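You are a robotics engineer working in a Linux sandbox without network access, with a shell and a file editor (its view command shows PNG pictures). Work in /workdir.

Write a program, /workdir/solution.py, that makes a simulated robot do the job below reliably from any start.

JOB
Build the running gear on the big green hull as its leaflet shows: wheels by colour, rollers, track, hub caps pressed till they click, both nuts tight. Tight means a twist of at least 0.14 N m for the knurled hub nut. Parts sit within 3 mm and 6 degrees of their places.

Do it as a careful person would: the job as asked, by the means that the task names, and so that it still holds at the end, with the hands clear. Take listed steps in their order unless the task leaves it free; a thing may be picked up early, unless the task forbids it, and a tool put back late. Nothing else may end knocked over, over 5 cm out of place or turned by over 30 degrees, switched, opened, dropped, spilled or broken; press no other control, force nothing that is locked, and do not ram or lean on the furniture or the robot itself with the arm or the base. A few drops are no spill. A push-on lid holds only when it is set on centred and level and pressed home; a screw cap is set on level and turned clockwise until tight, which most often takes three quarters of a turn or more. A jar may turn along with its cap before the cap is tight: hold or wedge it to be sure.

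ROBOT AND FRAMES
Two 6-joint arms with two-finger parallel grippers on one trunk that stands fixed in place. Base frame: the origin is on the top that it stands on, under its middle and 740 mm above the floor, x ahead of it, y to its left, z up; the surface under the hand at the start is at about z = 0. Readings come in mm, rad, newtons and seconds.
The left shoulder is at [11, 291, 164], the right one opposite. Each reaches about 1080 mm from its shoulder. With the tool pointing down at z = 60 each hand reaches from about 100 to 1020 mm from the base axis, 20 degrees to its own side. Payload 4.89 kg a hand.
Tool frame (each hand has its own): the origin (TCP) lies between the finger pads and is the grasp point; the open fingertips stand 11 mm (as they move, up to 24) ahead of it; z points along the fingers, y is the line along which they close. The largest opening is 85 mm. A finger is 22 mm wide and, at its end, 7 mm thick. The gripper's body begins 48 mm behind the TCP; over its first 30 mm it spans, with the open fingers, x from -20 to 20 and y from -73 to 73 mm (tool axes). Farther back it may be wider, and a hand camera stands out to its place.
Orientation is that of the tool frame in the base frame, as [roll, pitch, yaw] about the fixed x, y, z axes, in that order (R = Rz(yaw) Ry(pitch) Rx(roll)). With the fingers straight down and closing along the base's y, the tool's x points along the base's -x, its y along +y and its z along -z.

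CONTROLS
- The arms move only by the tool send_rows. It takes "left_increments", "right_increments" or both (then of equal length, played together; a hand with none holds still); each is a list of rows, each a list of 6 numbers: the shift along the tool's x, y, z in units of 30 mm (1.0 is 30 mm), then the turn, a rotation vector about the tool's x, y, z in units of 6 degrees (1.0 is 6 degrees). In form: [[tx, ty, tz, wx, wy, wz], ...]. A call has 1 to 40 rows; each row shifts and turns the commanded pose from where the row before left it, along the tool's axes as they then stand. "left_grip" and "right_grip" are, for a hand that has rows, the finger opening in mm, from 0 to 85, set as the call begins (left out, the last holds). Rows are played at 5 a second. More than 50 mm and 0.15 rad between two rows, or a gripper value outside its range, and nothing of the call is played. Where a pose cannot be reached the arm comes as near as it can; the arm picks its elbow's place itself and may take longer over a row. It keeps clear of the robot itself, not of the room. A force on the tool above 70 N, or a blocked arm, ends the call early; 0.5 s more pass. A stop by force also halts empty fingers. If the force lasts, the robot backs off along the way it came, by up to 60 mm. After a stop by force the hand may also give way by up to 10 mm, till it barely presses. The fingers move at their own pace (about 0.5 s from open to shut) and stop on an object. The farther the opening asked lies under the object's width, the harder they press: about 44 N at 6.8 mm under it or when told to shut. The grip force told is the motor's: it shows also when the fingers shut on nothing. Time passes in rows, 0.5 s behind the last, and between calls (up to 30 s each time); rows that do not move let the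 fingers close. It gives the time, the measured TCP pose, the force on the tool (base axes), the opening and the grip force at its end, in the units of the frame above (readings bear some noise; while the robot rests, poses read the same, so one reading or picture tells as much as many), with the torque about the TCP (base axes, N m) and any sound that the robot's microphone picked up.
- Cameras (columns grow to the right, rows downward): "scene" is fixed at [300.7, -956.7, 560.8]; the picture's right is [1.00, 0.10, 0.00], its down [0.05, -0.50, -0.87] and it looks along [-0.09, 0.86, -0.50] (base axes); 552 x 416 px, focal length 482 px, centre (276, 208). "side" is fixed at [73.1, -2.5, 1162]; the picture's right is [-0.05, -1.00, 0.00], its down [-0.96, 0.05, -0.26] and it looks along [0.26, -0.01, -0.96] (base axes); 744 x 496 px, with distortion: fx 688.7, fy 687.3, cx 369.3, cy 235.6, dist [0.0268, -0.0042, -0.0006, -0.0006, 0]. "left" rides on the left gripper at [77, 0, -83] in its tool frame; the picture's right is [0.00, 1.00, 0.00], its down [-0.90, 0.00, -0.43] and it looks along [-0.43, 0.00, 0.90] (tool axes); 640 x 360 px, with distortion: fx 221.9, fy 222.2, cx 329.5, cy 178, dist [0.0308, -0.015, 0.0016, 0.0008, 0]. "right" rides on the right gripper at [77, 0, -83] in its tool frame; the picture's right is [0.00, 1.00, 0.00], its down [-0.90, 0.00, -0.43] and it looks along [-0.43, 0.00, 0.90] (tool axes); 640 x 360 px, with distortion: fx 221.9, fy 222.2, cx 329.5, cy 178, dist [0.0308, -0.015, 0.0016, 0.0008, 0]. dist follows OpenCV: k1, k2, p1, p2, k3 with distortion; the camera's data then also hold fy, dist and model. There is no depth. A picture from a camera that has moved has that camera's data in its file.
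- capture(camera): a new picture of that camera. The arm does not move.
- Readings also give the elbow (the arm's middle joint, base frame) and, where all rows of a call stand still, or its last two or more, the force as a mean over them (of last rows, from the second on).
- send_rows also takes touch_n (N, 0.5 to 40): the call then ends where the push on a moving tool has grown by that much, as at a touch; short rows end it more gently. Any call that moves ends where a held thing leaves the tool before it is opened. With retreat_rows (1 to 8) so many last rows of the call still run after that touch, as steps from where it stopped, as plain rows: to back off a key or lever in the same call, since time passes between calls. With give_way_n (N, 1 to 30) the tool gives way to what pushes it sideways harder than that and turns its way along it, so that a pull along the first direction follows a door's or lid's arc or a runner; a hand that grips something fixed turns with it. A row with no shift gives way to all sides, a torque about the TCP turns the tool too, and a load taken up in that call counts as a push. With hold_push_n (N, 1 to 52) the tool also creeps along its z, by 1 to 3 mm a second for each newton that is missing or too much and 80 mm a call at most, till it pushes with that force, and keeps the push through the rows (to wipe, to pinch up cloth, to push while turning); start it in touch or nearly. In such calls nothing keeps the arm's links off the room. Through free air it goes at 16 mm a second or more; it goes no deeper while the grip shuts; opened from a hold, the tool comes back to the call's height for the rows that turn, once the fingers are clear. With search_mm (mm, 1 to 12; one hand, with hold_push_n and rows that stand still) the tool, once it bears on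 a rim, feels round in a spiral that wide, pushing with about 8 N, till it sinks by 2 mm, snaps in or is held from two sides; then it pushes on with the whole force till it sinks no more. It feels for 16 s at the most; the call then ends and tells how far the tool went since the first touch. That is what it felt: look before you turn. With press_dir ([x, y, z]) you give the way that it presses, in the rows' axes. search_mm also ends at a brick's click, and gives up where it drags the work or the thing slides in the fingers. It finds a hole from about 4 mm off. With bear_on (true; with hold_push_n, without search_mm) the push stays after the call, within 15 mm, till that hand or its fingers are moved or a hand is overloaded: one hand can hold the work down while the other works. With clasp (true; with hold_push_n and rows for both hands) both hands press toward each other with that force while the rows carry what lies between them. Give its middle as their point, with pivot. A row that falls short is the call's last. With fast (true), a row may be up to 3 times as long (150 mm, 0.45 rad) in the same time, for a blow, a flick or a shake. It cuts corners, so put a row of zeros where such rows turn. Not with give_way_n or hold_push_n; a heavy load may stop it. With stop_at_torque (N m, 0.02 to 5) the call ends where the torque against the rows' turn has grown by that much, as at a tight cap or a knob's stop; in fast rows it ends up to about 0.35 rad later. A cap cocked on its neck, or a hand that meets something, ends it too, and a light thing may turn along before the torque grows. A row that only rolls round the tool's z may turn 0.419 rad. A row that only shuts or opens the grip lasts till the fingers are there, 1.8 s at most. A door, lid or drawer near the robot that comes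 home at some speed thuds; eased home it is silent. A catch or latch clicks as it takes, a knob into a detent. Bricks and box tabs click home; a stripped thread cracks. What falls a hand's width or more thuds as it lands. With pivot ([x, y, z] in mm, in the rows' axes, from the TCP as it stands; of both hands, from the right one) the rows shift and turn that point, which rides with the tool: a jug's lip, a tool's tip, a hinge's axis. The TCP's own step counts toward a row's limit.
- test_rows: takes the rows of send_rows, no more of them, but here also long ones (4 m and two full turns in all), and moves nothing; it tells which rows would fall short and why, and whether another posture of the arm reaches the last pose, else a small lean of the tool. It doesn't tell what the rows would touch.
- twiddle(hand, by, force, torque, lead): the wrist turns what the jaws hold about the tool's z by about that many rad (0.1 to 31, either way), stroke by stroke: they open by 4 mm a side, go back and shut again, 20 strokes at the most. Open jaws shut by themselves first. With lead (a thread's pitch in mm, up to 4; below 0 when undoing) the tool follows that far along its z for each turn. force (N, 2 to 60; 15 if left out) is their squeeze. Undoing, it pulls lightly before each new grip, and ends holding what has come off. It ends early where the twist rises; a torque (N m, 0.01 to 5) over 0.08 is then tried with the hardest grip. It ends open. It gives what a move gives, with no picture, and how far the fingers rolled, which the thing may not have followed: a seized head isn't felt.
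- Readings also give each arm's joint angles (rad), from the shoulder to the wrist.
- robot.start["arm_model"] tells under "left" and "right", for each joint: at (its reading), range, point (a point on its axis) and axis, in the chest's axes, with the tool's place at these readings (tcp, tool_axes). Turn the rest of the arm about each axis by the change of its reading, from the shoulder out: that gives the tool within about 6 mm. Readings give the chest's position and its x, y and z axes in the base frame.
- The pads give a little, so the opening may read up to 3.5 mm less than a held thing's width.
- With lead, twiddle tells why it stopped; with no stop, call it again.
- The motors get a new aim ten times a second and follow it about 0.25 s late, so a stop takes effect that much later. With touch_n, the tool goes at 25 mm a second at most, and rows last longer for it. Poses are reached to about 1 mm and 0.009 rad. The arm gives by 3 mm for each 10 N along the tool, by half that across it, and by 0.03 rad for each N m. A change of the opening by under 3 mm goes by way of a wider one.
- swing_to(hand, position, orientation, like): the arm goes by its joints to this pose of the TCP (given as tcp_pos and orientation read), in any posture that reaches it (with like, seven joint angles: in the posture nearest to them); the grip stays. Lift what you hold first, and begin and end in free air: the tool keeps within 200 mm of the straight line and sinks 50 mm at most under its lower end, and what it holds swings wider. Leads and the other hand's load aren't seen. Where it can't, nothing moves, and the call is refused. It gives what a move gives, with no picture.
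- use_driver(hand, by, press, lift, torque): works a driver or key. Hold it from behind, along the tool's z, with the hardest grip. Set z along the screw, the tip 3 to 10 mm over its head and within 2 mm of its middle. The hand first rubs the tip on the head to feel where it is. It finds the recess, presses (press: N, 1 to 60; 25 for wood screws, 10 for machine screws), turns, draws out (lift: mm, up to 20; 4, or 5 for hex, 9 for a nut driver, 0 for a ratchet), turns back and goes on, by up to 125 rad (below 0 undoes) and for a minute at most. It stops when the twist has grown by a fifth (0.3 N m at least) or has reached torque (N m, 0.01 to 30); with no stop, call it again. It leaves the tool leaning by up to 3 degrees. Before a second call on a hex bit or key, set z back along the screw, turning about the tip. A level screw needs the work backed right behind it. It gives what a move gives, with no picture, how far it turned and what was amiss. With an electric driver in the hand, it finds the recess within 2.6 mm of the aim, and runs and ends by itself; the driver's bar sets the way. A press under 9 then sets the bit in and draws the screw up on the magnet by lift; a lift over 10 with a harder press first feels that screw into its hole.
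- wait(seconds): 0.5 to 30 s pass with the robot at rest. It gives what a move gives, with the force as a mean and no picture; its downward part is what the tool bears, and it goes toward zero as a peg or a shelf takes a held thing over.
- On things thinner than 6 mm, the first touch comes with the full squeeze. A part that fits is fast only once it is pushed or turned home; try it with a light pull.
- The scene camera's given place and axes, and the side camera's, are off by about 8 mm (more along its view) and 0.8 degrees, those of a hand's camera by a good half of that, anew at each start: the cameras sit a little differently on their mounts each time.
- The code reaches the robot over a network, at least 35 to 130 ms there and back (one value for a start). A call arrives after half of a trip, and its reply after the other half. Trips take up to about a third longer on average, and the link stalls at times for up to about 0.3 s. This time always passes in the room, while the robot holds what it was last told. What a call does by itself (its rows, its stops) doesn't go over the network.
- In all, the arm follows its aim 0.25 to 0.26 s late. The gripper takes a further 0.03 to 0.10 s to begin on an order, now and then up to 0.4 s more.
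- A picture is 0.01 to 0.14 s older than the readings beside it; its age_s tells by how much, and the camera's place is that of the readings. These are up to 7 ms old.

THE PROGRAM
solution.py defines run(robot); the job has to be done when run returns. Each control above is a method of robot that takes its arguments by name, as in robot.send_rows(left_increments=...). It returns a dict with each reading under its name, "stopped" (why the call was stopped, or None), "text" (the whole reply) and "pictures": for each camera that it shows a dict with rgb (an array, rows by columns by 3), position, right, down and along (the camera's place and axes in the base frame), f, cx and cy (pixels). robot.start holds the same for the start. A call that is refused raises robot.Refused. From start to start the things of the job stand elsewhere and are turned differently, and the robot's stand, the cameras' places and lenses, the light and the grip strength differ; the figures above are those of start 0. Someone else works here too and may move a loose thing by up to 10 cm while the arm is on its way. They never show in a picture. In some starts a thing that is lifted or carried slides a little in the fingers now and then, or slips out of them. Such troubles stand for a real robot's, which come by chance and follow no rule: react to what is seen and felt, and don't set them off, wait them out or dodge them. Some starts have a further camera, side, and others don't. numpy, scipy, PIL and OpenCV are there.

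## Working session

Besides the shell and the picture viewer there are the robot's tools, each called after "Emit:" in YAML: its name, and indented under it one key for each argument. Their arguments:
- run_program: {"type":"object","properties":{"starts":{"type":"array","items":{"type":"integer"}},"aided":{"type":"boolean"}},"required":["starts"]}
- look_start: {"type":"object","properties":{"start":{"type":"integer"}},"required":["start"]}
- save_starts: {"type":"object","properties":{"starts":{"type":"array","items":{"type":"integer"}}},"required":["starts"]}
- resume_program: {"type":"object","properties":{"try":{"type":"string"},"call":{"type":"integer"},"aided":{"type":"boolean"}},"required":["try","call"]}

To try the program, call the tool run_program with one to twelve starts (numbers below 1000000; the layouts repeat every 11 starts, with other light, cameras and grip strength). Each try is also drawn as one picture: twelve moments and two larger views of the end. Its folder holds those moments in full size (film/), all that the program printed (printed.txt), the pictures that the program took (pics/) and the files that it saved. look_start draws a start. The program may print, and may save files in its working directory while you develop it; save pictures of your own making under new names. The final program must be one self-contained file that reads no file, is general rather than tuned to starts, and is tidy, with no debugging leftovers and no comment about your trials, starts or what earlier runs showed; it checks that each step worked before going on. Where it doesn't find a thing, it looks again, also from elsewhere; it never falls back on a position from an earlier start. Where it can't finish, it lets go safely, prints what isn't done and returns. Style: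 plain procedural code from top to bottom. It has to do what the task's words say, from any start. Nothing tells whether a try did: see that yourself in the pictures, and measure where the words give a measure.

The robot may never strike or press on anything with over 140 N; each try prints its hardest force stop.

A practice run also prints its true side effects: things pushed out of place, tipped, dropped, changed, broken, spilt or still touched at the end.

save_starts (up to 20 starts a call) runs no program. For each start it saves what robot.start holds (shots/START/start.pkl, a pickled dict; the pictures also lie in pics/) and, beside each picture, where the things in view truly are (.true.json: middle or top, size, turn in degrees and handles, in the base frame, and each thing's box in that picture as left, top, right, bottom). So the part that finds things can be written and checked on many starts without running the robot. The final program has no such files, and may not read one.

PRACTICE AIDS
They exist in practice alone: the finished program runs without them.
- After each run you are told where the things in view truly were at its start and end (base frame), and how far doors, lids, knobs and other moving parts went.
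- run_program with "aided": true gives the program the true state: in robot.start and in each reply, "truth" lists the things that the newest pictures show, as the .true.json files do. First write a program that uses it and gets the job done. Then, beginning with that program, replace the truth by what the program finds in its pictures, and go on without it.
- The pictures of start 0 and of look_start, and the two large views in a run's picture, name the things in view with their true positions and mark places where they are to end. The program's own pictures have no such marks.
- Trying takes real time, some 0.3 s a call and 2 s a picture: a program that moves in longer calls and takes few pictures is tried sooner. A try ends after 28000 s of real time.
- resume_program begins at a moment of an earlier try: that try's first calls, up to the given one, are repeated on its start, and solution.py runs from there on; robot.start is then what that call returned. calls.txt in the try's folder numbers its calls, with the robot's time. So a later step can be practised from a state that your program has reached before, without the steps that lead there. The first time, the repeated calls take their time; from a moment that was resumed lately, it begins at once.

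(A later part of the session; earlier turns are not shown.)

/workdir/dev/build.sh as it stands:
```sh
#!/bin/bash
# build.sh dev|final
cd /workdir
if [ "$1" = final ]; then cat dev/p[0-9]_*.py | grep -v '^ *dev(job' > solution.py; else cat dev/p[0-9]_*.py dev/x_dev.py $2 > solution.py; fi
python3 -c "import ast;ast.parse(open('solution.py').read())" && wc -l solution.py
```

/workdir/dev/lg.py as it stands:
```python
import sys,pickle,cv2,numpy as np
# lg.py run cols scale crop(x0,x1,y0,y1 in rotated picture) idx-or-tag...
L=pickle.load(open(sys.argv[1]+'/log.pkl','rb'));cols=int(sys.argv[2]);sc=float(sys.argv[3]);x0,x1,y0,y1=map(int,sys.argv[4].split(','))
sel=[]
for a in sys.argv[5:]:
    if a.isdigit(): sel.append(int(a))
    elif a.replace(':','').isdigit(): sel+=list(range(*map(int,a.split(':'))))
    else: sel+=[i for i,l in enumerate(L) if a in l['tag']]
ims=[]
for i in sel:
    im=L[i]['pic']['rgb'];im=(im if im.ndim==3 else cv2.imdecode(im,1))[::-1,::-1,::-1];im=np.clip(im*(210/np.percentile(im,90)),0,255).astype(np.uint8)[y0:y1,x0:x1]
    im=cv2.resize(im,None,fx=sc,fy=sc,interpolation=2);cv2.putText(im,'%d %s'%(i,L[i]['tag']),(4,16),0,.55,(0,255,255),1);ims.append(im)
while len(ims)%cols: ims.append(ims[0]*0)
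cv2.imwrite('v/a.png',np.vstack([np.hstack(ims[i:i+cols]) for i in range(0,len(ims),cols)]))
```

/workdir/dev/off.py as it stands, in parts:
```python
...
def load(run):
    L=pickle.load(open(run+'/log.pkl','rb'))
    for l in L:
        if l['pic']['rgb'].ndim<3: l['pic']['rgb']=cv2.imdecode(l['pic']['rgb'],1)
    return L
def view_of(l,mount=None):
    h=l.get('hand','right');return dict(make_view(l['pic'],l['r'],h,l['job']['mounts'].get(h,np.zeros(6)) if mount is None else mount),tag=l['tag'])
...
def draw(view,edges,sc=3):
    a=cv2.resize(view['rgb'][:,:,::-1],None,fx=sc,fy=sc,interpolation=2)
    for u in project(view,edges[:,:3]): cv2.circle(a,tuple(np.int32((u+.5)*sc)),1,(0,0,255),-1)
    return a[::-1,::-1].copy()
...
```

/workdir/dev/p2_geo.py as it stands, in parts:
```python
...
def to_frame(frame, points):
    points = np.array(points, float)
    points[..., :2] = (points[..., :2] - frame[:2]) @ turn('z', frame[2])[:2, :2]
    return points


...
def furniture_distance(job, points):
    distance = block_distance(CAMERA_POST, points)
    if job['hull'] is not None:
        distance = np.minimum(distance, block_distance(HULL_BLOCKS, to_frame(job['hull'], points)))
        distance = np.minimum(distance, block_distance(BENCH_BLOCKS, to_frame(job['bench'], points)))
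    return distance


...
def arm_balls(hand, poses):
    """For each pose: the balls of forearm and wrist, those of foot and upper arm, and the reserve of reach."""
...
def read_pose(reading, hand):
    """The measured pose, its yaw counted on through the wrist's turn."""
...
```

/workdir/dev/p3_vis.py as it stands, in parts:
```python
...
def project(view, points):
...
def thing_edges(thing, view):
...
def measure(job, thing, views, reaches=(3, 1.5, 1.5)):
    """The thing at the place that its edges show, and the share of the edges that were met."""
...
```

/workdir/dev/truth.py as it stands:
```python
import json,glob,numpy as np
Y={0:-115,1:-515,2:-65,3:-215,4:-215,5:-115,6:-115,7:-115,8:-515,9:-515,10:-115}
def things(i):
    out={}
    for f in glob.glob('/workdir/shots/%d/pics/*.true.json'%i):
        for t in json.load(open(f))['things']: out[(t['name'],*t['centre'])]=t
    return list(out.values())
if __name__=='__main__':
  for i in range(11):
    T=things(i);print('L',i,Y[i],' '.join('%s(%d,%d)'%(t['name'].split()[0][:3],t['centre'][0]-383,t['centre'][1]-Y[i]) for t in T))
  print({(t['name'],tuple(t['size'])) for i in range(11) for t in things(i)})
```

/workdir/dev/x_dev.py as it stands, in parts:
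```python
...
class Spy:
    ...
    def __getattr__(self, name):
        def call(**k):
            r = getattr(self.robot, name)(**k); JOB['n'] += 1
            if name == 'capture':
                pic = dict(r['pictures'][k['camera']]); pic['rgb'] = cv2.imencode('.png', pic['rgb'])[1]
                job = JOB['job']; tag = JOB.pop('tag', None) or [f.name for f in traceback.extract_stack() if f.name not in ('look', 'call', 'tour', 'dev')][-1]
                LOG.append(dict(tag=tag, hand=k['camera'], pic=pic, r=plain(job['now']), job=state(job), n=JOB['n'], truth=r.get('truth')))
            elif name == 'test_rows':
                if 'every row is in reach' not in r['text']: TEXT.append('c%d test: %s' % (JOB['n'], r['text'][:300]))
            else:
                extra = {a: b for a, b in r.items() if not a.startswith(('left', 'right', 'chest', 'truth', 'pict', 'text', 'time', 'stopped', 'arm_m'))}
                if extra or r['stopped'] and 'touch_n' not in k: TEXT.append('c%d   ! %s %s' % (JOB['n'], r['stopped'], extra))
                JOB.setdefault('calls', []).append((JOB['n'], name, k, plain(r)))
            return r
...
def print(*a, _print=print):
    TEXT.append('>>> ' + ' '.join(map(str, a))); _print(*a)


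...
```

```bash
cd /workdir; cut -c1-230 runs/010_start3/log.txt | head -120; python3 -c "
import pickle
L=pickle.load(open('runs/010_start3/log.pkl','rb'));print([(i,l['tag'][:5]) for i,l in enumerate(L)][:90])"
```

```text
c2   ! None {'head pan, tilt': [-0.222, 1.11]}
c3   ! None {'head pan, tilt': [-0.222, 1.11]}
c5   ! None {'head pan, tilt': [-0.222, 1.11]}
c6   ! None {'head pan, tilt': [-0.222, 1.11]}
c9   ! None {'head pan, tilt': [-0.222, 1.11]}
c10   ! None {'head pan, tilt': [-0.222, 1.11]}
c13   ! None {'head pan, tilt': [-0.222, 1.11]}
c14   ! None {'head pan, tilt': [-0.222, 1.11]}
c16   ! None {'head pan, tilt': [-0.222, 1.11]}
c17   ! None {'head pan, tilt': [-0.222, 1.11]}
c20   ! None {'head pan, tilt': [-0.222, 1.11]}
c21   ! None {'head pan, tilt': [-0.222, 1.11]}
c24   ! None {'head pan, tilt': [-0.222, 1.11]}
c25   ! None {'head pan, tilt': [-0.222, 1.11]}
c28   ! None {'head pan, tilt': [-0.222, 1.11]}
c29   ! None {'head pan, tilt': [-0.222, 1.11]}
c32   ! None {'head pan, tilt': [-0.222, 1.11]}
c33   ! None {'head pan, tilt': [-0.222, 1.11]}
c36   ! None {'head pan, tilt': [-0.222, 1.11]}
c37   ! None {'head pan, tilt': [-0.222, 1.11]}
c40   ! None {'head pan, tilt': [-0.222, 1.11]}
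c41   ! None {'head pan, tilt': [-0.222, 1.11]}
c44   ! None {'head pan, tilt': [-0.222, 1.11]}
c45   ! None {'head pan, tilt': [-0.222, 1.11]}
c48   ! None {'head pan, tilt': [-0.222, 1.11]}
c49   ! None {'head pan, tilt': [-0.222, 1.11]}
c52   ! None {'head pan, tilt': [-0.222, 1.11]}
c53   ! None {'head pan, tilt': [-0.222, 1.11]}
c56   ! None {'head pan, tilt': [-0.222, 1.11]}
c57   ! None {'head pan, tilt': [-0.222, 1.11]}
c60   ! None {'head pan, tilt': [-0.222, 1.11]}
c61   ! None {'head pan, tilt': [-0.222, 1.11]}
c64   ! None {'head pan, tilt': [-0.222, 1.11]}
c65   ! None {'head pan, tilt': [-0.222, 1.11]}
c68   ! None {'head pan, tilt': [-0.222, 1.11]}
c69   ! None {'head pan, tilt': [-0.222, 1.11]}
c72   ! None {'head pan, tilt': [-0.222, 1.11]}
c73   ! None {'head pan, tilt': [-0.222, 1.11]}
c76   ! None {'head pan, tilt': [-0.222, 1.11]}
c77   ! None {'head pan, tilt': [-0.222, 1.11]}
c80   ! None {'head pan, tilt': [-0.222, 1.11]}
c81   ! None {'head pan, tilt': [-0.222, 1.11]}
c83   ! None {'head pan, tilt': [-0.222, 1.11]}
c84   ! None {'head pan, tilt': [-0.222, 1.11]}
c85   ! None {'head pan, tilt': [-0.222, 1.11]}
c85 t106 0 dark wheel shut F[-0.6, -0.8, 1.0] M[0.01, 0.0, 0.0] g34.4 at=[484.5 120.4] choice=[0. 0. 0. 0.] room=27.22 len=60.00 hand=right 
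c87   ! None {'head pan, tilt': [-0.222, 1.11]}
c89   ! None {'head pan, tilt': [-0.222, 1.11]}
c90   ! None {'head pan, tilt': [-0.222, 1.11]}
c91 t111 0 dark wheel over F[0.2, -0.6, 0.7] M[-0.01, 0.02, -0.05] g33.9 dhull=[ 0. -0.  0.] share=0.77 dheld=[ 0.3  0.1  0.4 -0.   0.2 -0. ] met=0.66 
c92   ! None {'head pan, tilt': [-0.222, 1.11]}
c93   ! None {'head pan, tilt': [-0.222, 1.11]}
c93 t114 0 dark wheel set F[0.2, 0.3, 0.3] M[0.01, -0.01, 0.02] g33.9 miss=[ 0.  -0.2 -0.1 -0.1  0.   0.2] 
c94   ! stopped in row 4 (right hand): the force on the tool changed by as much as was asked; the commanded pose now lies on the row's line, as far along as the tool got {'head pan, tilt': [-0.222, 1.11]}
c94 t115 0 dark wheel touch F[0.4, 0.3, -0.3] M[-0.02, 0.0, 0.04] g33.9 foot=178.13 
c95   ! stopped in row 2 (right hand): it sank and bears again, or is held from two sides; the commanded pose is now the measured one {'the right tool went since the first touch': [-0.5, -1.6, 0.0], 'head pan, tilt': [-0.222, 1.11
c95 t122 0 dark wheel search F[1.1, 2.3, 0.3] M[0.01, 0.0, 0.06] g33.9 foot=152.73 
c95 t122 0 dark wheel done F[1.1, 2.3, 0.3] M[0.01, 0.0, 0.06] g33.9 miss=[-0.3 -1.1  0.7 -0.  -0.3  0.6] 
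c96   ! None {'head pan, tilt': [-0.222, 1.11]}
c97   ! None {'head pan, tilt': [-0.222, 1.11]}
c97 t124 1  left F[-0.2, 0.1, -0.3] M[0.01, 0.03, 0.02] g42.2  
c100   ! None {'head pan, tilt': [-0.222, 1.11]}
c101   ! None {'head pan, tilt': [-0.222, 1.11]}
c103   ! None {'head pan, tilt': [-0.222, 1.11]}
c104   ! None {'head pan, tilt': [-0.222, 1.11]}
c105   ! None {'head pan, tilt': [-0.222, 1.11]}
c106   ! None {'head pan, tilt': [-0.222, 1.11]}
c106 t136 1 green wheel shut F[-0.6, -0.9, -0.3] M[0.01, -0.02, 0.01] g34.1 at=[284.3 -17.7] choice=[0. 0. 0. 0.] room=33.86 len=60.00 hand=right 
c108   ! None {'head pan, tilt': [-0.222, 1.11]}
c110   ! None {'head pan, tilt': [-0.222, 1.11]}
c111   ! None {'head pan, tilt': [-0.222, 1.11]}
c112 t142 1 green wheel over F[0.3, 0.6, -0.1] M[0.01, -0.04, 0.02] g34.1 dhull=[-0.1 -0.3  0.2] share=0.88 dheld=[-0.7  0.   0.1  0.  -0.1  0. ] met=0.50 
c113   ! None {'head pan, tilt': [-0.222, 1.11]}
c113 t143 1 green wheel set F[-0.5, -0.1, -0.2] M[-0.01, 0.01, -0.02] g34.1 miss=[ 0.4 -0.1 -0.3  0.2 -0.2  0.2] 
c114   ! stopped in row 3 (right hand): the force on the tool changed by as much as was asked; the commanded pose now lies on the row's line, as far along as the tool got {'head pan, tilt': [-0.222, 1.11]}
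c114 t144 1 green wheel touch F[-0.1, 0.7, -0.2] M[0.0, -0.03, 0.01] g34.1 foot=178.00 
c115   ! stopped in row 2 (right hand): it sank and bears again, or is held from two sides; the commanded pose is now the measured one {'the right tool went since the first touch': [2.1, -0.7, 0.2], 'head pan, tilt': [-0.222, 1.11
c115 t154 1 green wheel search F[-2.5, 1.8, 0.1] M[0.01, 0.01, 0.0] g34.1 foot=151.90 
c115 t154 1 green wheel done F[-2.5, 1.8, 0.1] M[0.01, 0.01, 0.0] g34.1 miss=[ 2.1 -1.  -0.1  0.2 -0.2  0.6] 
c116   ! None {'head pan, tilt': [-0.222, 1.11]}
c117   ! None {'head pan, tilt': [-0.222, 1.11]}
c117 t157 2  left F[0.7, -1.0, -0.4] M[0.01, 0.02, 0.0] g42.3  
c120   ! None {'head pan, tilt': [-0.222, 1.11]}
c121   ! None {'head pan, tilt': [-0.222, 1.11]}
c123   ! None {'head pan, tilt': [-0.222, 1.11]}
c124   ! None {'head pan, tilt': [-0.222, 1.11]}
c125   ! None {'head pan, tilt': [-0.222, 1.11]}
c126   ! None {'head pan, tilt': [-0.222, 1.11]}
c127   ! None {'head pan, tilt': [-0.222, 1.11]}
c128   ! None {'head pan, tilt': [-0.222, 1.11]}
c128 t171 2 tan wheel shut F[0.1, 0.7, -0.1] M[-0.01, -0.04, 0.01] g34.6 at=[379.9 125.3] choice=[0. 0. 0. 0.] room=38.44 len=60.00 hand=right 
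c130   ! None {'head pan, tilt': [-0.222, 1.11]}
c134   ! None {'head pan, tilt': [-0.222, 1.11]}
c135   ! None {'head pan, tilt': [-0.222, 1.11]}
c136 t178 2 tan wheel over F[0.3, 0.5, -1.1] M[-0.03, 0.01, 0.01] g34.6 dhull=[ 0.1 -0.9 -0.3] share=0.82 dheld=[-0.2  0.3  0.2  0.  -0.1  0. ] met=0.75 
c137   ! None {'head pan, tilt': [-0.222, 1.11]}
c138   ! None {'head pan, tilt': [-0.222, 1.11]}
c139   ! None {'head pan, tilt': [-0.222, 1.11]}
c140   ! None {'head pan, tilt': [-0.222, 1.11]}
c141   ! None {'head pan, tilt': [-0.222, 1.11]}
c141 t184 2 tan wheel set F[-0.4, -0.3, -0.3] M[0.04, -0.02, 0.0] g34.6 miss=[ 0.2 -0.3  0.3 -0.2 -0.3 -0.1] 
c142   ! stopped in row 3 (right hand): the force on the tool changed by as much as was asked; the commanded pose now lies on the row's line, as far along as the tool got {'head pan, tilt': [-0.222, 1.11]}
c142 t186 2 tan wheel touch F[-0.9, -0.2, 0.3] M[0.01, -0.01, 0.01] g34.6 foot=177.91 
c143   ! stopped in row 2 (right hand): it sank and bears again, or is held from two sides; the commanded pose is now the measured one {'the right tool went since the first touch': [-0.6, 2.0, -0.2], 'head pan, tilt': [-0.222, 1.1
c143 t193 2 tan wheel search F[0.4, -1.2, 0.0] M[-0.01, 0.0, -0.03] g34.6 foot=152.01 
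c143 t193 2 tan wheel done F[0.4, -1.2, 0.0] M[-0.01, 0.0, -0.03] g34.6 miss=[-1.2  2.   0.  -0.4 -0.9 -0.1] 
c144   ! None {'head pan, tilt': [-0.222, 1.11]}
c145   ! None {'head pan, tilt': [-0.222, 1.11]}
c145 t196 3  left F[-0.2, 0.1, 0.9] M[0.03, 0.03, 0.0] g43.1  
c148   ! None {'head pan, tilt': [-0.222, 1.11]}
c149   ! None {'head pan, tilt': [-0.222, 1.11]}
c150   ! None {'head pan, tilt': [-0.222, 1.11]}
c152   ! None {'head pan, tilt': [-0.222, 1.11]}
c153   ! None {'head pan, tilt': [-0.222, 1.11]}
c154   ! None {'head pan, tilt': [-0.222, 1.11]}
c155   ! None {'head pan, tilt': [-0.222, 1.11]}
c156   ! None {'head pan, tilt': [-0.222, 1.11]}
c156 t211 3 dark wheel shut F[-0.5, 0.7, -0.2] M[-0.01, 0.0, 0.02] g34.3 at=[429.   48.1] choice=[30.  0.  0.  0.] room=17.37 len=84.00 hand=right 
c158   ! None {'head pan, tilt': [-0.222, 1.11]}
c160   ! None {'head pan, tilt': [-0.222, 1.11]}
[(0, 'find_'), (1, 'find_'), (2, 'calib'), (3, 'calib'), (4, 'calib'), (5, 'calib'), (6, 'calib'), (7, 'calib'), (8, 'calib'), (9, 'calib'), (10, 'calib'), (11, 'calib'), (12, 'calib'), (13, 'calib'), (14, 'calib'), (15, 'calib'), (16, 'calib'), (17, 'calib'), (18, 'confi'), (19, 'shut'), (20, 'check'), (21, 'left'), (22, 'confi'), (23, 'shut'), (24, 'check'), (25, 'left'), (26, 'confi'), (27, 'shut'), (28, 'check'), (29, 'left'), (30, 'confi'), (31, 'shut'), (32, 'check'), (33, 'left'), (34, 'confi'), (35, 'shut'), (36, 'check'), (37, 'left'), (38, 'confi'), (39, 'shut'), (40, 'check'), (41, 'check'), (42, 'left'), (43, 'confi'), (44, 'shut'), (45, 'troub'), (46, 'searc'), (47, 'confi'), (48, 'shut'), (49, 'check'), (50, 'left'), (51, 'confi'), (52, 'shut'), (53, 'check'), (54, 'left'), (55, 'confi'), (56, 'shut'), (57, 'check'), (58, 'left'), (59, 'confi'), (60, 'shut'), (61, 'check'),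 (62, 'left'), (63, 'confi'), (64, 'shut'), (65, 'check'), (66, 'left'), (67, 'inspe'), (68, 'confi'), (69, 'inspe'), (70, 'confi'), (71, 'inspe'), (72, 'confi'), (73, 'inspe'), (74, 'confi'), (75, 'inspe'), (76, 'confi'), (77, 'inspe'), (78, 'confi'), (79, 'inspe'), (80, 'confi'), (81, 'inspe'), (82, 'confi'), (83, 'troub'), (84, 'inspe'), (85, 'confi'), (86, 'inspe'), (87, 'confi'), (88, 'inspe'), (89, 'confi')]
```

```bash
cd /workdir && sed -i "s/'stopped', 'arm_m'))/'stopped', 'arm_m', 'head'))/; s/TEXT.append('c%d   ! %s %s' % (JOB\['n'\], r\['stopped'\], extra))/TEXT.append('c%d   ! %s %s' % (JOB['n'], str(r['stopped'])[:110], extra))/" dev/x_dev.py; grep -v '   ! ' runs/010_start3/log.txt | cut -c1-200 | sed -e 's/F\[[^]]*\] M\[[^]]*\]//' | tail -n +22 | grep -v left; grep '   ! ' runs/010_start3/log.txt | grep -v 'None {.head\|as much as was asked\|it sank'; python3 dev/lg.py runs/010_start3 3 1 0,640,0,360 43 44 45 46 47 48 67 68 24
```

```text
c156 t211 3 dark wheel shut  g34.3 at=[429.   48.1] choice=[30.  0.  0.  0.] room=17.37 len=84.00 hand=right 
c162 t218 3 dark wheel over  g34.3 dhull=[-0.6  2.1  0. ] share=0.82 dheld=[-0.9  0.1 -0.1  0.   0.2  0. ] met=0.79 
c164 t221 3 dark wheel set  g34.3 miss=[ 0.2  0.3  0.1 -0.2 -0.  -0. ] 
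c165 t222 3 dark wheel touch  g34.3 foot=178.79 
c166 t232 3 dark wheel search  g34.3 foot=151.99 
c166 t232 3 dark wheel done  g34.3 miss=[ 0.6  1.4 -0.  -0.3  0.4 -0.6] 
c175 t246 4 green wheel shut  g34.5 at=[264.9  84.2] choice=[0. 0. 0. 0.] room=44.65 len=60.00 hand=right 
c183 t254 4 green wheel over  g33.8 dhull=[ 0.2 -0.5  0. ] share=0.77 dheld=[ 0.  -0.1 -0.1 -0.   0.2 -0. ] met=0.68 
c188 t260 4 green wheel set  g33.8 miss=[ 0.1  0.6  0.2 -0.1 -0.  -0.1] 
c189 t262 4 green wheel touch  g33.8 foot=152.45 
c189 t262 4 green wheel done  g33.8 miss=[-0.3  0.2  0.4 -0.1 -0.  -0.1] 
c201 t280 5 tan wheel shut  g34.5 at=[186.3 133. ] choice=[0. 0. 0. 0.] room=19.57 len=84.00 hand=right 
c209 t289 5 tan wheel over  g34.5 dhull=[ 0.5  0.8 -0.3] share=0.78 dheld=[ 0.1  0.   0.  -0.  -0.2 -0. ] met=0.68 
c210 t291 5 tan wheel set  g34.5 miss=[-0.2  0.   0.3 -0.   0.1  0.1] 
c211 t293 5 tan wheel touch  g34.5 foot=160.18 
c214 t295 5 tan wheel over  g34.5 dhull=[-0.6 -0.2  0.3] share=0.72 dheld=[-0.1  0.   0.1 -0.  -0.2 -0. ] met=0.70 
c219 t301 5 tan wheel set  g34.5 miss=[ 0.2 -0.1 -0.3 -0.  -0.4 -0.1] 
c220 t303 5 tan wheel touch  g34.5 foot=178.03 
c221 t309 5 tan wheel search  g34.5 foot=151.93 
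c221 t309 5 tan wheel done  g34.5 miss=[-0.3 -2.2 -0.1  0.1 -0.8 -0. ] 
c235 t330 6 idler shut  g34.6 at=[562.8  76.7] choice=[-40. -10.   0.   0.] room=19.05 len=60.00 hand=right 
>>> Trying again: the idler slipped out of the fingers.
c237 t332 6 idler trouble  g0.1  
c254 t352 6 idler shut  g34.3 at=[559.7  80.2] choice=[-40.   0.   0.   0.] room=9.63 len=84.00 hand=right 
c262 t359 6 idler over  g34.3 dhull=[ 0.3 -1.5  0. ] share=0.69 dheld=[-0.  -0.  -0.4  0.   0.3 -0. ] met=0.65 
c263 t361 6 idler set  g34.3 miss=[-0.2  0.2 -0.2  0.1  0.1  0.1] 
c264 t363 6 idler touch  g34.3 foot=152.56 
c264 t363 6 idler done  g34.3 miss=[-0.1  0.4  0.6  0.1  0.1  0.1] 
c277 t378 7 drive wheel shut  g34.1 at=[488.2 203.6] choice=[0. 0. 0. 0.] room=18.18 len=60.00 hand=right 
c283 t387 7 drive wheel over  g33.9 dhull=[-0.7 -0.5  0.2] share=0.72 dheld=[-0.8  0.  -0.3  0.   0.2  0. ] met=0.73 
c285 t390 7 drive wheel set  g33.9 miss=[ 0.3  0.1 -0.7  0.1 -0.  -0.2] 
c286 t392 7 drive wheel touch  g33.9 foot=152.18 
c286 t392 7 drive wheel done  g33.9 miss=[ 0.7 -0.1  0.2  0.1 -0.1 -0.2] 
c298 t407 8 roller shut  g16.1 at=[ 502.  -597.6] choice=[0. 0. 0. 0.] room=23.97 len=60.00 hand=right 
c304 t415 8 roller over  g16.1 dhull=[ 0.6  0.3 -0.2] share=0.69 dheld=[-0.3  0.1  0.1  0.   0.1 -0. ] met=0.61 
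c307 t419 8 roller set  g16.1 miss=[ 0.2  0.  -0.1 -0.1 -0.1 -0.2] 
c308 t421 8 roller touch  g16.1 foot=152.09 
c308 t421 8 roller done  g16.1 miss=[ 0.3  0.1  0.1 -0.1 -0.1 -0.2] 
c318 t437 9 roller shut  g15.8 at=[ 436.3 -463.4] choice=[-110.    0.    0.    0.] room=15.15 len=96.00 hand=right 
c324 t445 9 roller over  g15.8 dhull=[0.1 0.4 0. ] share=0.68 dheld=[-0.   0.1  0.3  0.   0.3 -0. ] met=0.75 
c327 t449 9 roller set  g15.8 miss=[-0.1 -0.4 -0.4  0.2  0.2  0.2] 
c328 t451 9 roller touch  g15.8 foot=151.61 
c328 t451 9 roller done  g15.8 miss=[ 0.4 -0.3 -0.4  0.2  0.2  0.2] 
c340 t468 10 roller shut  g16.1 at=[ 385.5 -468.2] choice=[-60.   0.   0.   0.] room=12.86 len=96.00 hand=right 
c348 t476 10 roller over  g16.1 dhull=[-0.2 -0.2 -0. ] share=0.70 dheld=[ 0.3  0.1  0.3 -0.   0.2  0. ] met=0.72 
c353 t482 10 roller set  g16.1 miss=[ 0.6 -0.3  0.2 -0.3  0.3  0.1] 
c354 t484 10 roller touch  g16.1 foot=152.10 
c354 t484 10 roller done  g16.1 miss=[ 0.4 -0.1  0.1 -0.3  0.3  0.1] 
>>> Trying again: no track was where it had been seen.
c430 t606 11  trouble  g85.2  
>>> Trying again: no track was where it had been seen.
c503 t724 11  trouble  g85.2  
>>> Trying again: no track was where it had been seen.
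c576 t843 11  trouble  g85.2  
>>> Trying again: no track was where it had been seen.
c649 t961 11  trouble  g85.2  
>>> Trying again: no track was where it had been seen.
c722 t1078 11  trouble  g85.2  
>>> Trying again: no track was where it had been seen.
c795 t1194 11  trouble  g85.2  
>>> Stopped: the track could not be fitted.
>>> Not fitted: track, cap, cap, cap, cap, cap, cap, nut, nut.
real 2155 cpu 223
c237   ! stopped in row 5 (right hand): the held thing left the tool; the commanded pose is now the measured one {'head pan, tilt': [-0.222, 1.11]}
c249   ! None {'the right forearm leant on something, up to 5 N': '', 'head pan, tilt': [-0.222, 1.11]}
```

View /workdir/v/a.png

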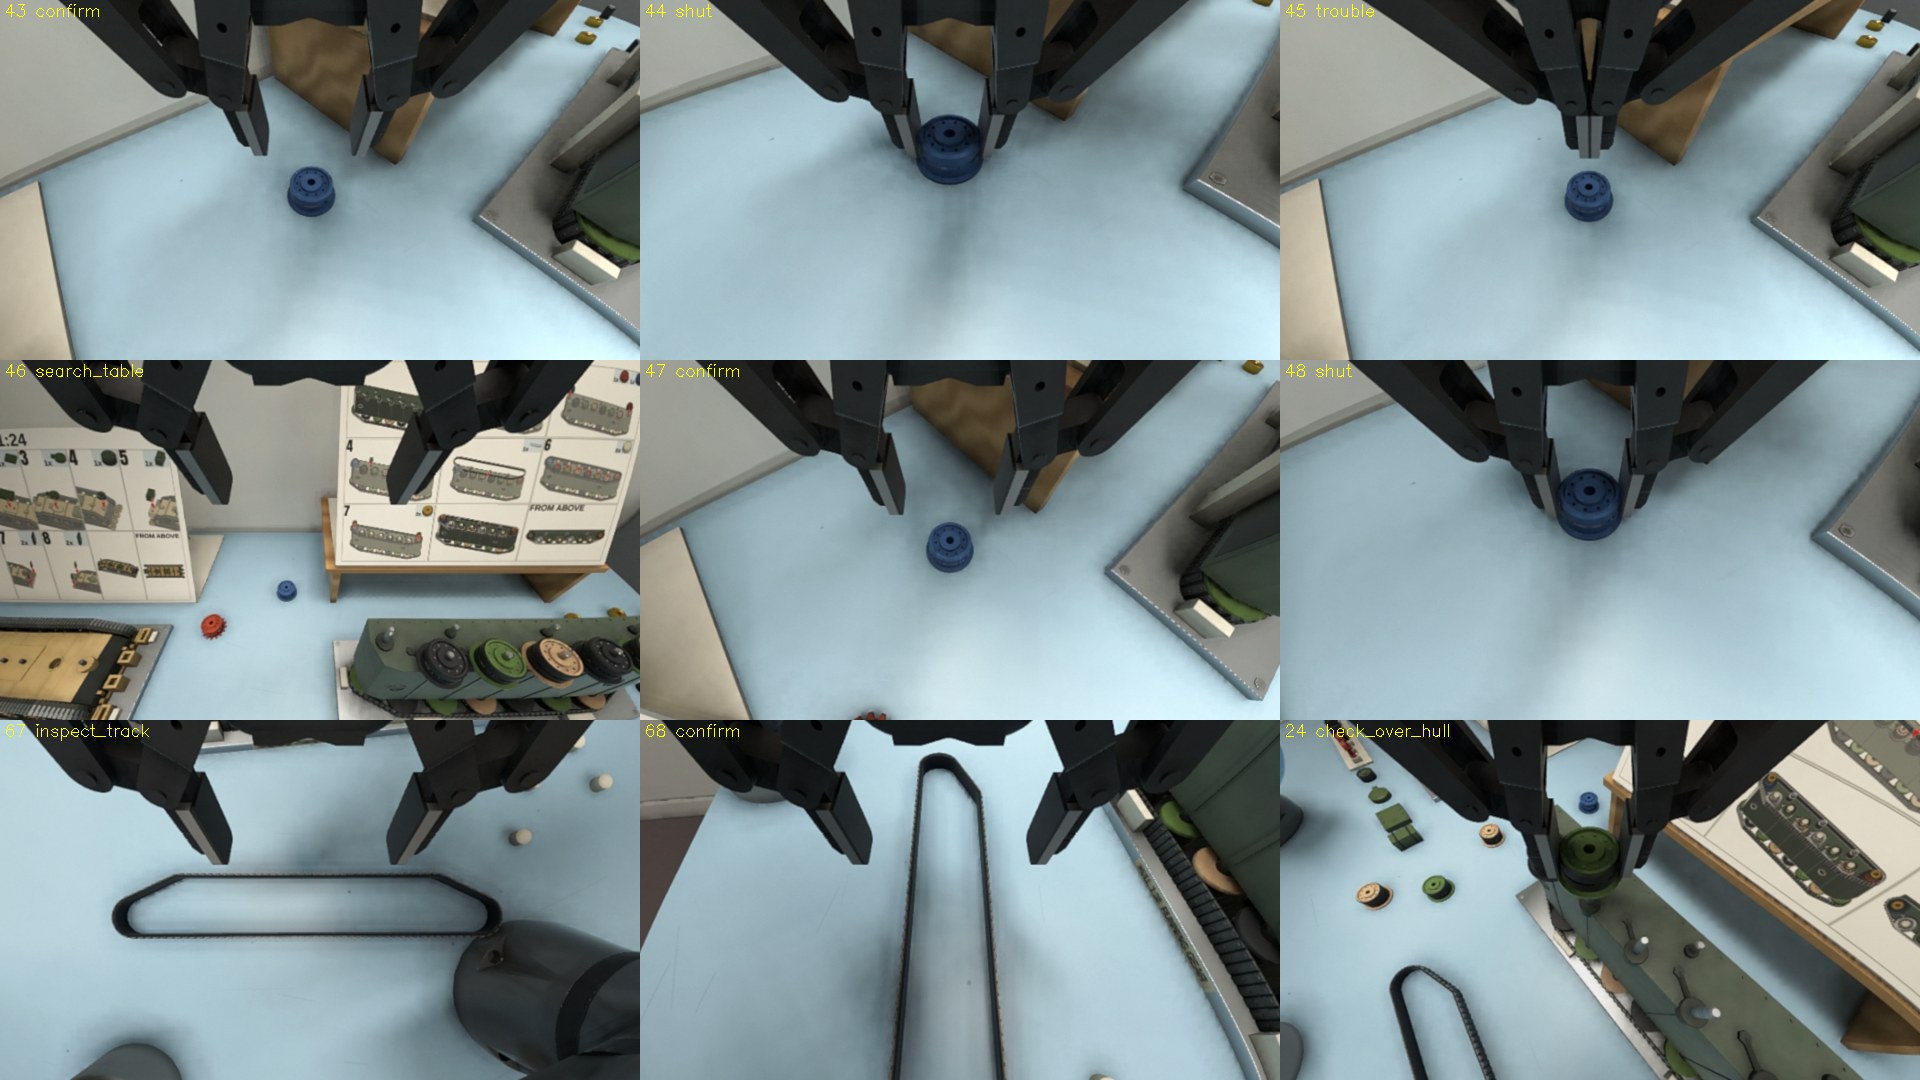

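```bash
cd /workdir; ls -la --time-style=full-iso runs/010_start3 | head; sed -n '1,12p' runs/010_start3/calls.txt | cut -c1-150; wc -l runs/010_start3/calls.txt; cat > dev/t21.py <<'E'
exec(open('dev/off.py').read())
C=pickle.load(open('runs/010_start3/calls.pkl','rb'));L=load('runs/010_start3');job=L[47]['job']
for n,name,k,r in C:
    if 246<=n<=253:
        job['now']=r;p=read_pose(r,'right');o,i,_=arm_balls('right',p[None]);d=furniture_distance(job,o[0,:,:3])-o[0,:,3]
        print(n,p,len(k['right_increments']),'elbow',r['right_elbow'],o[0,-1,:3],'\n   ',d.round(0),to_frame(job['hull'],o[0,d.argmin(),:3]))
# track dims
V=[view_of(L[k]) for k in (67,68,69,70)]
tr=[t for t in L[68]['job']['loose'] if t['kind']=='track'][0];print(tr)
for v in V: print(measure(job,tr,[v],(2,1.5)))
cv2.imwrite('v/a.png',np.vstack([draw(V[0],thing_edges(tr,V[0]),5)[750:1250,500:2600],np.rot90(draw(V[1],thing_edges(tr,V[1]),6)[:2100,1500:2300])]))
E
python3 dev/t21.py
```

```text
total 49344
drwxr-xr-x  4 agent agent     4096 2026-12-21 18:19:24.944478186 +0000 .
drwxr-xr-x 21 agent agent     4096 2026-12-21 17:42:33.508385500 +0000 ..
-rw-r--r--  1 agent agent  1079779 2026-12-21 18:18:30.844475919 +0000 calls.pkl
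-rw-r--r--  1 agent agent    17168 1970-01-01 00:00:00.000000000 +0000 calls.txt
drwxr-xr-x  2 agent agent     4096 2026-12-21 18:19:24.680478175 +0000 film
-rw-r--r--  1 agent agent  1353991 1970-01-01 00:00:00.000000000 +0000 film.png
-rw-r--r--  1 agent agent 47924083 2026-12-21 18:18:30.828475918 +0000 log.pkl
-rw-r--r--  1 agent agent    35460 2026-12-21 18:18:30.846193866 +0000 log.txt
drwxr-xr-x  2 agent agent    20480 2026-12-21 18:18:25.676763467 +0000 pics
1 0.1 s test_rows
2 2.5 s send_rows
3 3.5 s send_rows
4 3.5 s test_rows
5 8.1 s send_rows
6 9.1 s send_rows
7 9.1 s capture
8 9.6 s test_rows
9 11.0 s send_rows
10 12.0 s send_rows
11 12.0 s capture
12 12.7 s test_rows
799 runs/010_start3/calls.txt
246 [559.7   80.6   90.5  -39.68   0.    -0.21] 4 elbow [261.8, -278.1, 509.5] [ 259.65 -276.11  510.57] 
    [ 84.  77. 129. 105.  86.  40.  65.  90.  51.  93. 135. 178. 222. 249. 274. 302. 295.] [177.39 117.45 332.84]
248 [559.5   80.1   88.9  -40.2    0.    -0.21] 3 elbow [261.8, -278.1, 509.5] [ 259.9  -276.07  510.41] 
    [ 83.  76. 128. 104.  86.  39.  64.  89.  50.  93. 135. 178. 221. 248. 273. 302. 295.] [177.11 116.95 331.24]
249 [559.9   80.2   29.4  -39.68   0.29   0.21] 7 elbow [278.2, -263.2, 491.8] [ 279.91 -263.35  492.29] 
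    [ 61.  55.  87.  75.  59.   9.  34.  59.  20.  63. 106. 149. 187. 214. 243. 276. 300.] [176.87 114.94 271.19]
250 [559.4   80.9   29.5  -40.2   -0.4    0.03] 3 elbow [278.8, -262.3, 490.1] [ 279.34 -261.92  491.98] 
    [ 65.  59.  87.  77.  62.  11.  35.  60.  21.  64. 107. 150. 187. 214. 243. 275. 299.] [175.6  118.07 271.25]
251 [559.1   80.1   29.3  -40.2   -0.    -0.32] 3 elbow [280.2, -259.5, 489.8] [ 279.98 -262.29  491.74] 
    [ 63.  58.  88.  76.  61.  10.  34.  59.  20.  63. 106. 149. 187. 214. 243. 275. 300.] [177.12 117.32 271.83]
252 [560.4   79.7   29.5  -39.74   0.23   0.21] 3 elbow [282.0, -263.7, 491.6] [ 279.97 -263.52  492.33] 
    [ 61.  55.  87.  74.  59.   9.  34.  59.  20.  63. 106. 149. 187. 214. 243. 276. 301.] [177.06 114.6  271.26]
253 [559.7   80.4   29.3  -40.08  -0.23  -0.02] 3 elbow [279.2, -262.0, 489.8] [ 279.71 -262.24  491.89] 
    [ 64.  58.  87.  76.  61.  10.  35.  60.  21.  64. 106. 149. 187. 214. 243. 275. 299.] [176.29 117.28 271.23]
{'kind': 'track', 'at': array([ 174.69, -201.18,    0.  ]), 'yaw': np.float64(174.14293565587738), 'match': np.float32(0.8874833), 'range': np.float64(240.97056609861616)}
({'kind': 'track', 'at': array([ 174.71, -201.01,    0.  ]), 'yaw': np.float64(174.16927779126382), 'match': np.float32(0.8874833), 'range': np.float64(240.97056609861616)}, np.float64(0.5011990407673861))
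({'kind': 'track', 'at': array([ 175.2 , -203.13,    0.  ]), 'yaw': np.float64(174.11312424652826), 'match': np.float32(0.8874833), 'range': np.float64(240.97056609861616)}, np.float64(0.41254125412541254))
({'kind': 'track', 'at': array([ 175.21, -201.52,    0.  ]), 'yaw': np.float64(174.2821100091908), 'match': np.float32(0.8874833), 'range': np.float64(240.97056609861616)}, np.float64(0.5155875299760192))
({'kind': 'track', 'at': array([ 175.14, -203.1 ,    0.  ]), 'yaw': np.float64(174.1542113425041), 'match': np.float32(0.8874833), 'range': np.float64(240.97056609861616)}, np.float64(0.4090909090909091))
```

View /workdir/v/a.png

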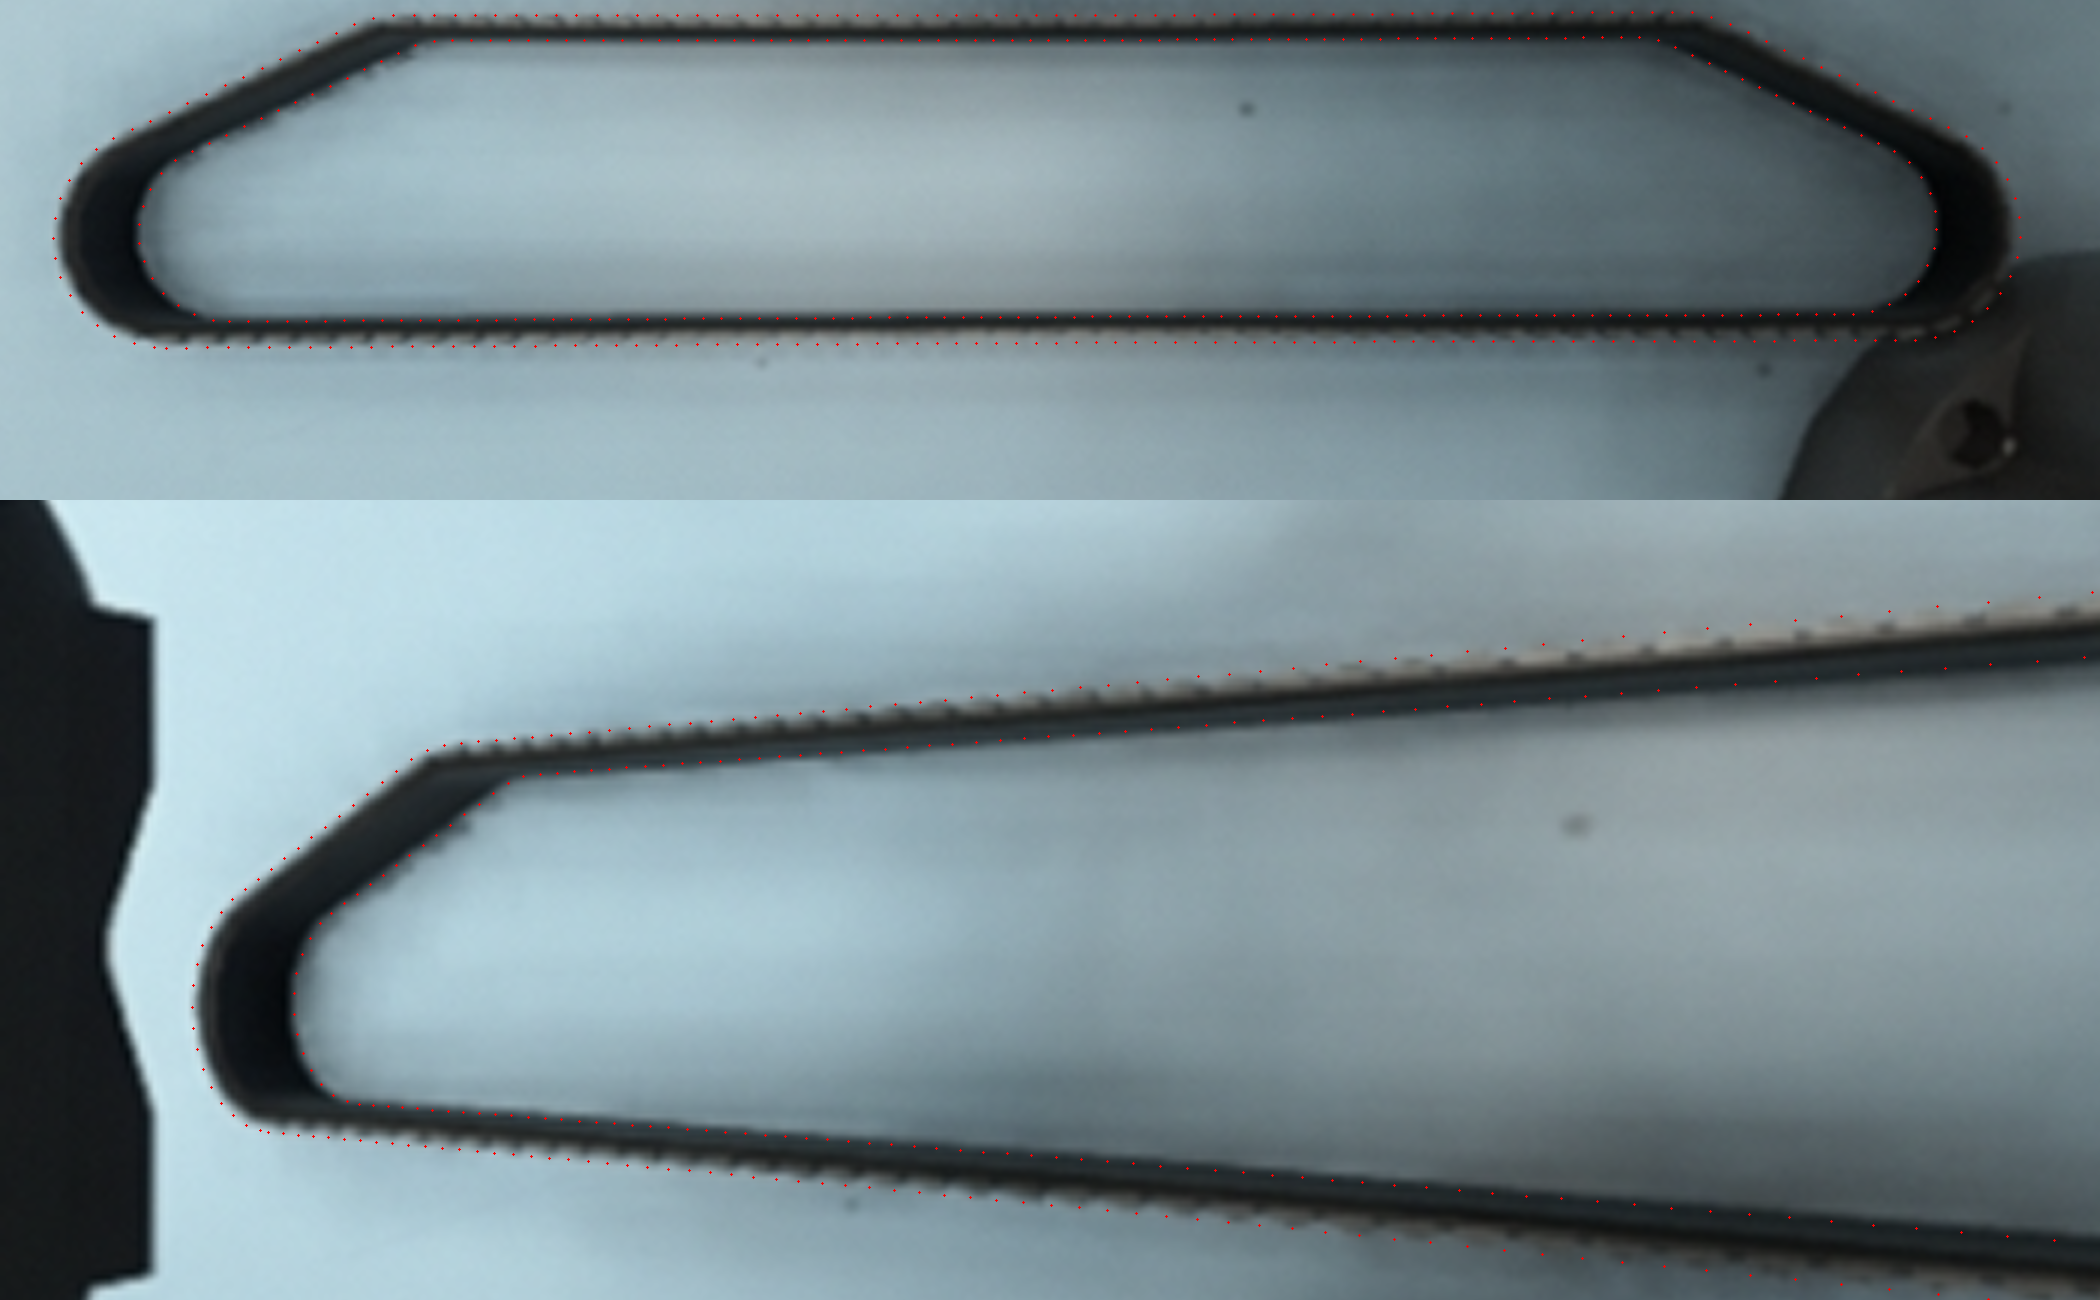

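```bash
cd /workdir && cat > dev/t21.py <<'E'
exec(open('dev/off.py').read())
L=load('runs/010_start3');job=L[47]['job']
V=[view_of(L[k]) for k in (67,68,69,70,15)]
tr=[t for t in L[68]['job']['loose'] if t['kind']=='track'][0]
for TRACK_INSIDE in (18.6,19,19.4):
  for TRACK_OUTSIDE in (20.4,20.8,21.2):
    for TRACK_HEIGHT in (15,16,17):
        a,s=measure(job,tr,V[:2],(2,1.5));b=[measure(job,tr,[v],(2,1.5)) for v in V[:2]]
        print(TRACK_INSIDE,TRACK_OUTSIDE,TRACK_HEIGHT,a['at'][:2],'%.2f'%s,(b[1][0]['at']-b[0][0]['at'])[:2])
ims=[]
for i in (0,2,8,9):
    s=pickle.load(open('shots/%d/start.pkl'%i,'rb'))
    for cam in ('side','scene'):
        p=s['pictures'][cam];v=dict(place=np.array(p['position']),axes=np.array([p['right'],p['down'],p['along']]).T,lens=np.array([[p['f'],0,p['cx']],[0,p['f'],p['cy']],[0,0,1]]),dist=np.array(p.get('dist',np.zeros(5))))
        a=cv2.resize(p['rgb'][:,:,::-1],None,fx=1,fy=1)
        for h in ('left','right'):
            for b in arm_balls(h,read_pose(s,h)[None])[0][0]:
                d=(b[:3]-v['place'])@v['axes'][:,2]
                if d>100: cv2.circle(a,tuple(np.int32(project(v,b[None,:3])[0])),int(b[3]*p['f']/d),(0,0,255),1)
        if cam=='side': ims.append(a)
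cv2.imwrite('v/a.png',np.vstack([np.hstack(ims[:2]),np.hstack(ims[2:])]))
E
python3 dev/t21.py | sort -k6 | awk '{print}' | head -30; ls runs/010_start3/film
```

```text
19 20.4 15 [ 175.1  -200.68] 0.78 [-0.74  1.01]
19.4 20.4 15 [ 174.9  -200.93] 0.56 [-0.9   0.57]
19.4 21.2 16 [ 174.3  -201.14] 0.51 [ 1.39 -0.25]
19 21.2 17 [ 175.2  -201.95] 0.56 [-0.48 -1.05]
18.6 20.8 15 [ 175.05 -200.18] 0.84 [-0.32  1.59]
18.6 20.4 15 [ 175.03 -200.23] 0.83 [-0.18  2.89]
18.6 20.4 16 [ 175.04 -200.28] 0.90 [-0.42  0.82]
19 20.8 15 [ 175.29 -200.34] 0.76 [-0.91  1.35]
18.6 21.2 15 [ 175.02 -200.4 ] 0.73 [-0.01  1.08]
19 20.4 16 [ 175.21 -200.42] 0.84 [-0.85  0.68]
19.4 20.4 16 [ 175.31 -200.47] 0.68 [-1.15  0.73]
18.6 20.8 16 [ 174.98 -200.58] 0.82 [-0.06  0.57]
19 21.2 15 [ 175.22 -200.6 ] 0.68 [0.28 0.72]
19 20.8 16 [ 175.13 -200.66] 0.77 [0.11 0.29]
19.4 20.8 15 [ 175.54 -200.76] 0.59 [-1.35  1.25]
19.4 20.8 16 [ 174.75 -200.85] 0.56 [0.16 0.38]
18.6 20.4 17 [ 174.94 -200.9 ] 0.89 [-0.42 -0.04]
18.6 21.2 16 [ 174.94 -200.95] 0.70 [0.01 0.45]
19 20.4 17 [ 174.94 -200.96] 0.85 [-0.87 -0.41]
19.4 20.4 17 [ 174.71 -201.05] 0.60 [-1.07 -0.49]
19.4 21.2 15 [ 174.62 -201.06] 0.50 [1.31 0.65]
19 21.2 16 [ 175.16 -201.07] 0.65 [ 0.59 -0.06]
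18.6 20.8 17 [ 174.88 -201.46] 0.75 [-0.08 -0.3 ]
19 20.8 17 [ 174.69 -201.49] 0.68 [ 0.51 -0.57]
19.4 20.8 17 [ 174.37 -201.53] 0.54 [ 1.06 -0.86]
19.4 21.2 17 [ 173.91 -201.69] 0.51 [-0.62 -1.44]
18.6 21.2 17 [ 174.87 -201.72] 0.64 [-0.47 -0.76]
00_0s.png
01_38s.png
02_92s.png
03_136s.png
04_204s.png
05_289s.png
06_407s.png
07_564s.png
08_777s.png
09_914s.png
10_1072s.png
11_1201s.png
```

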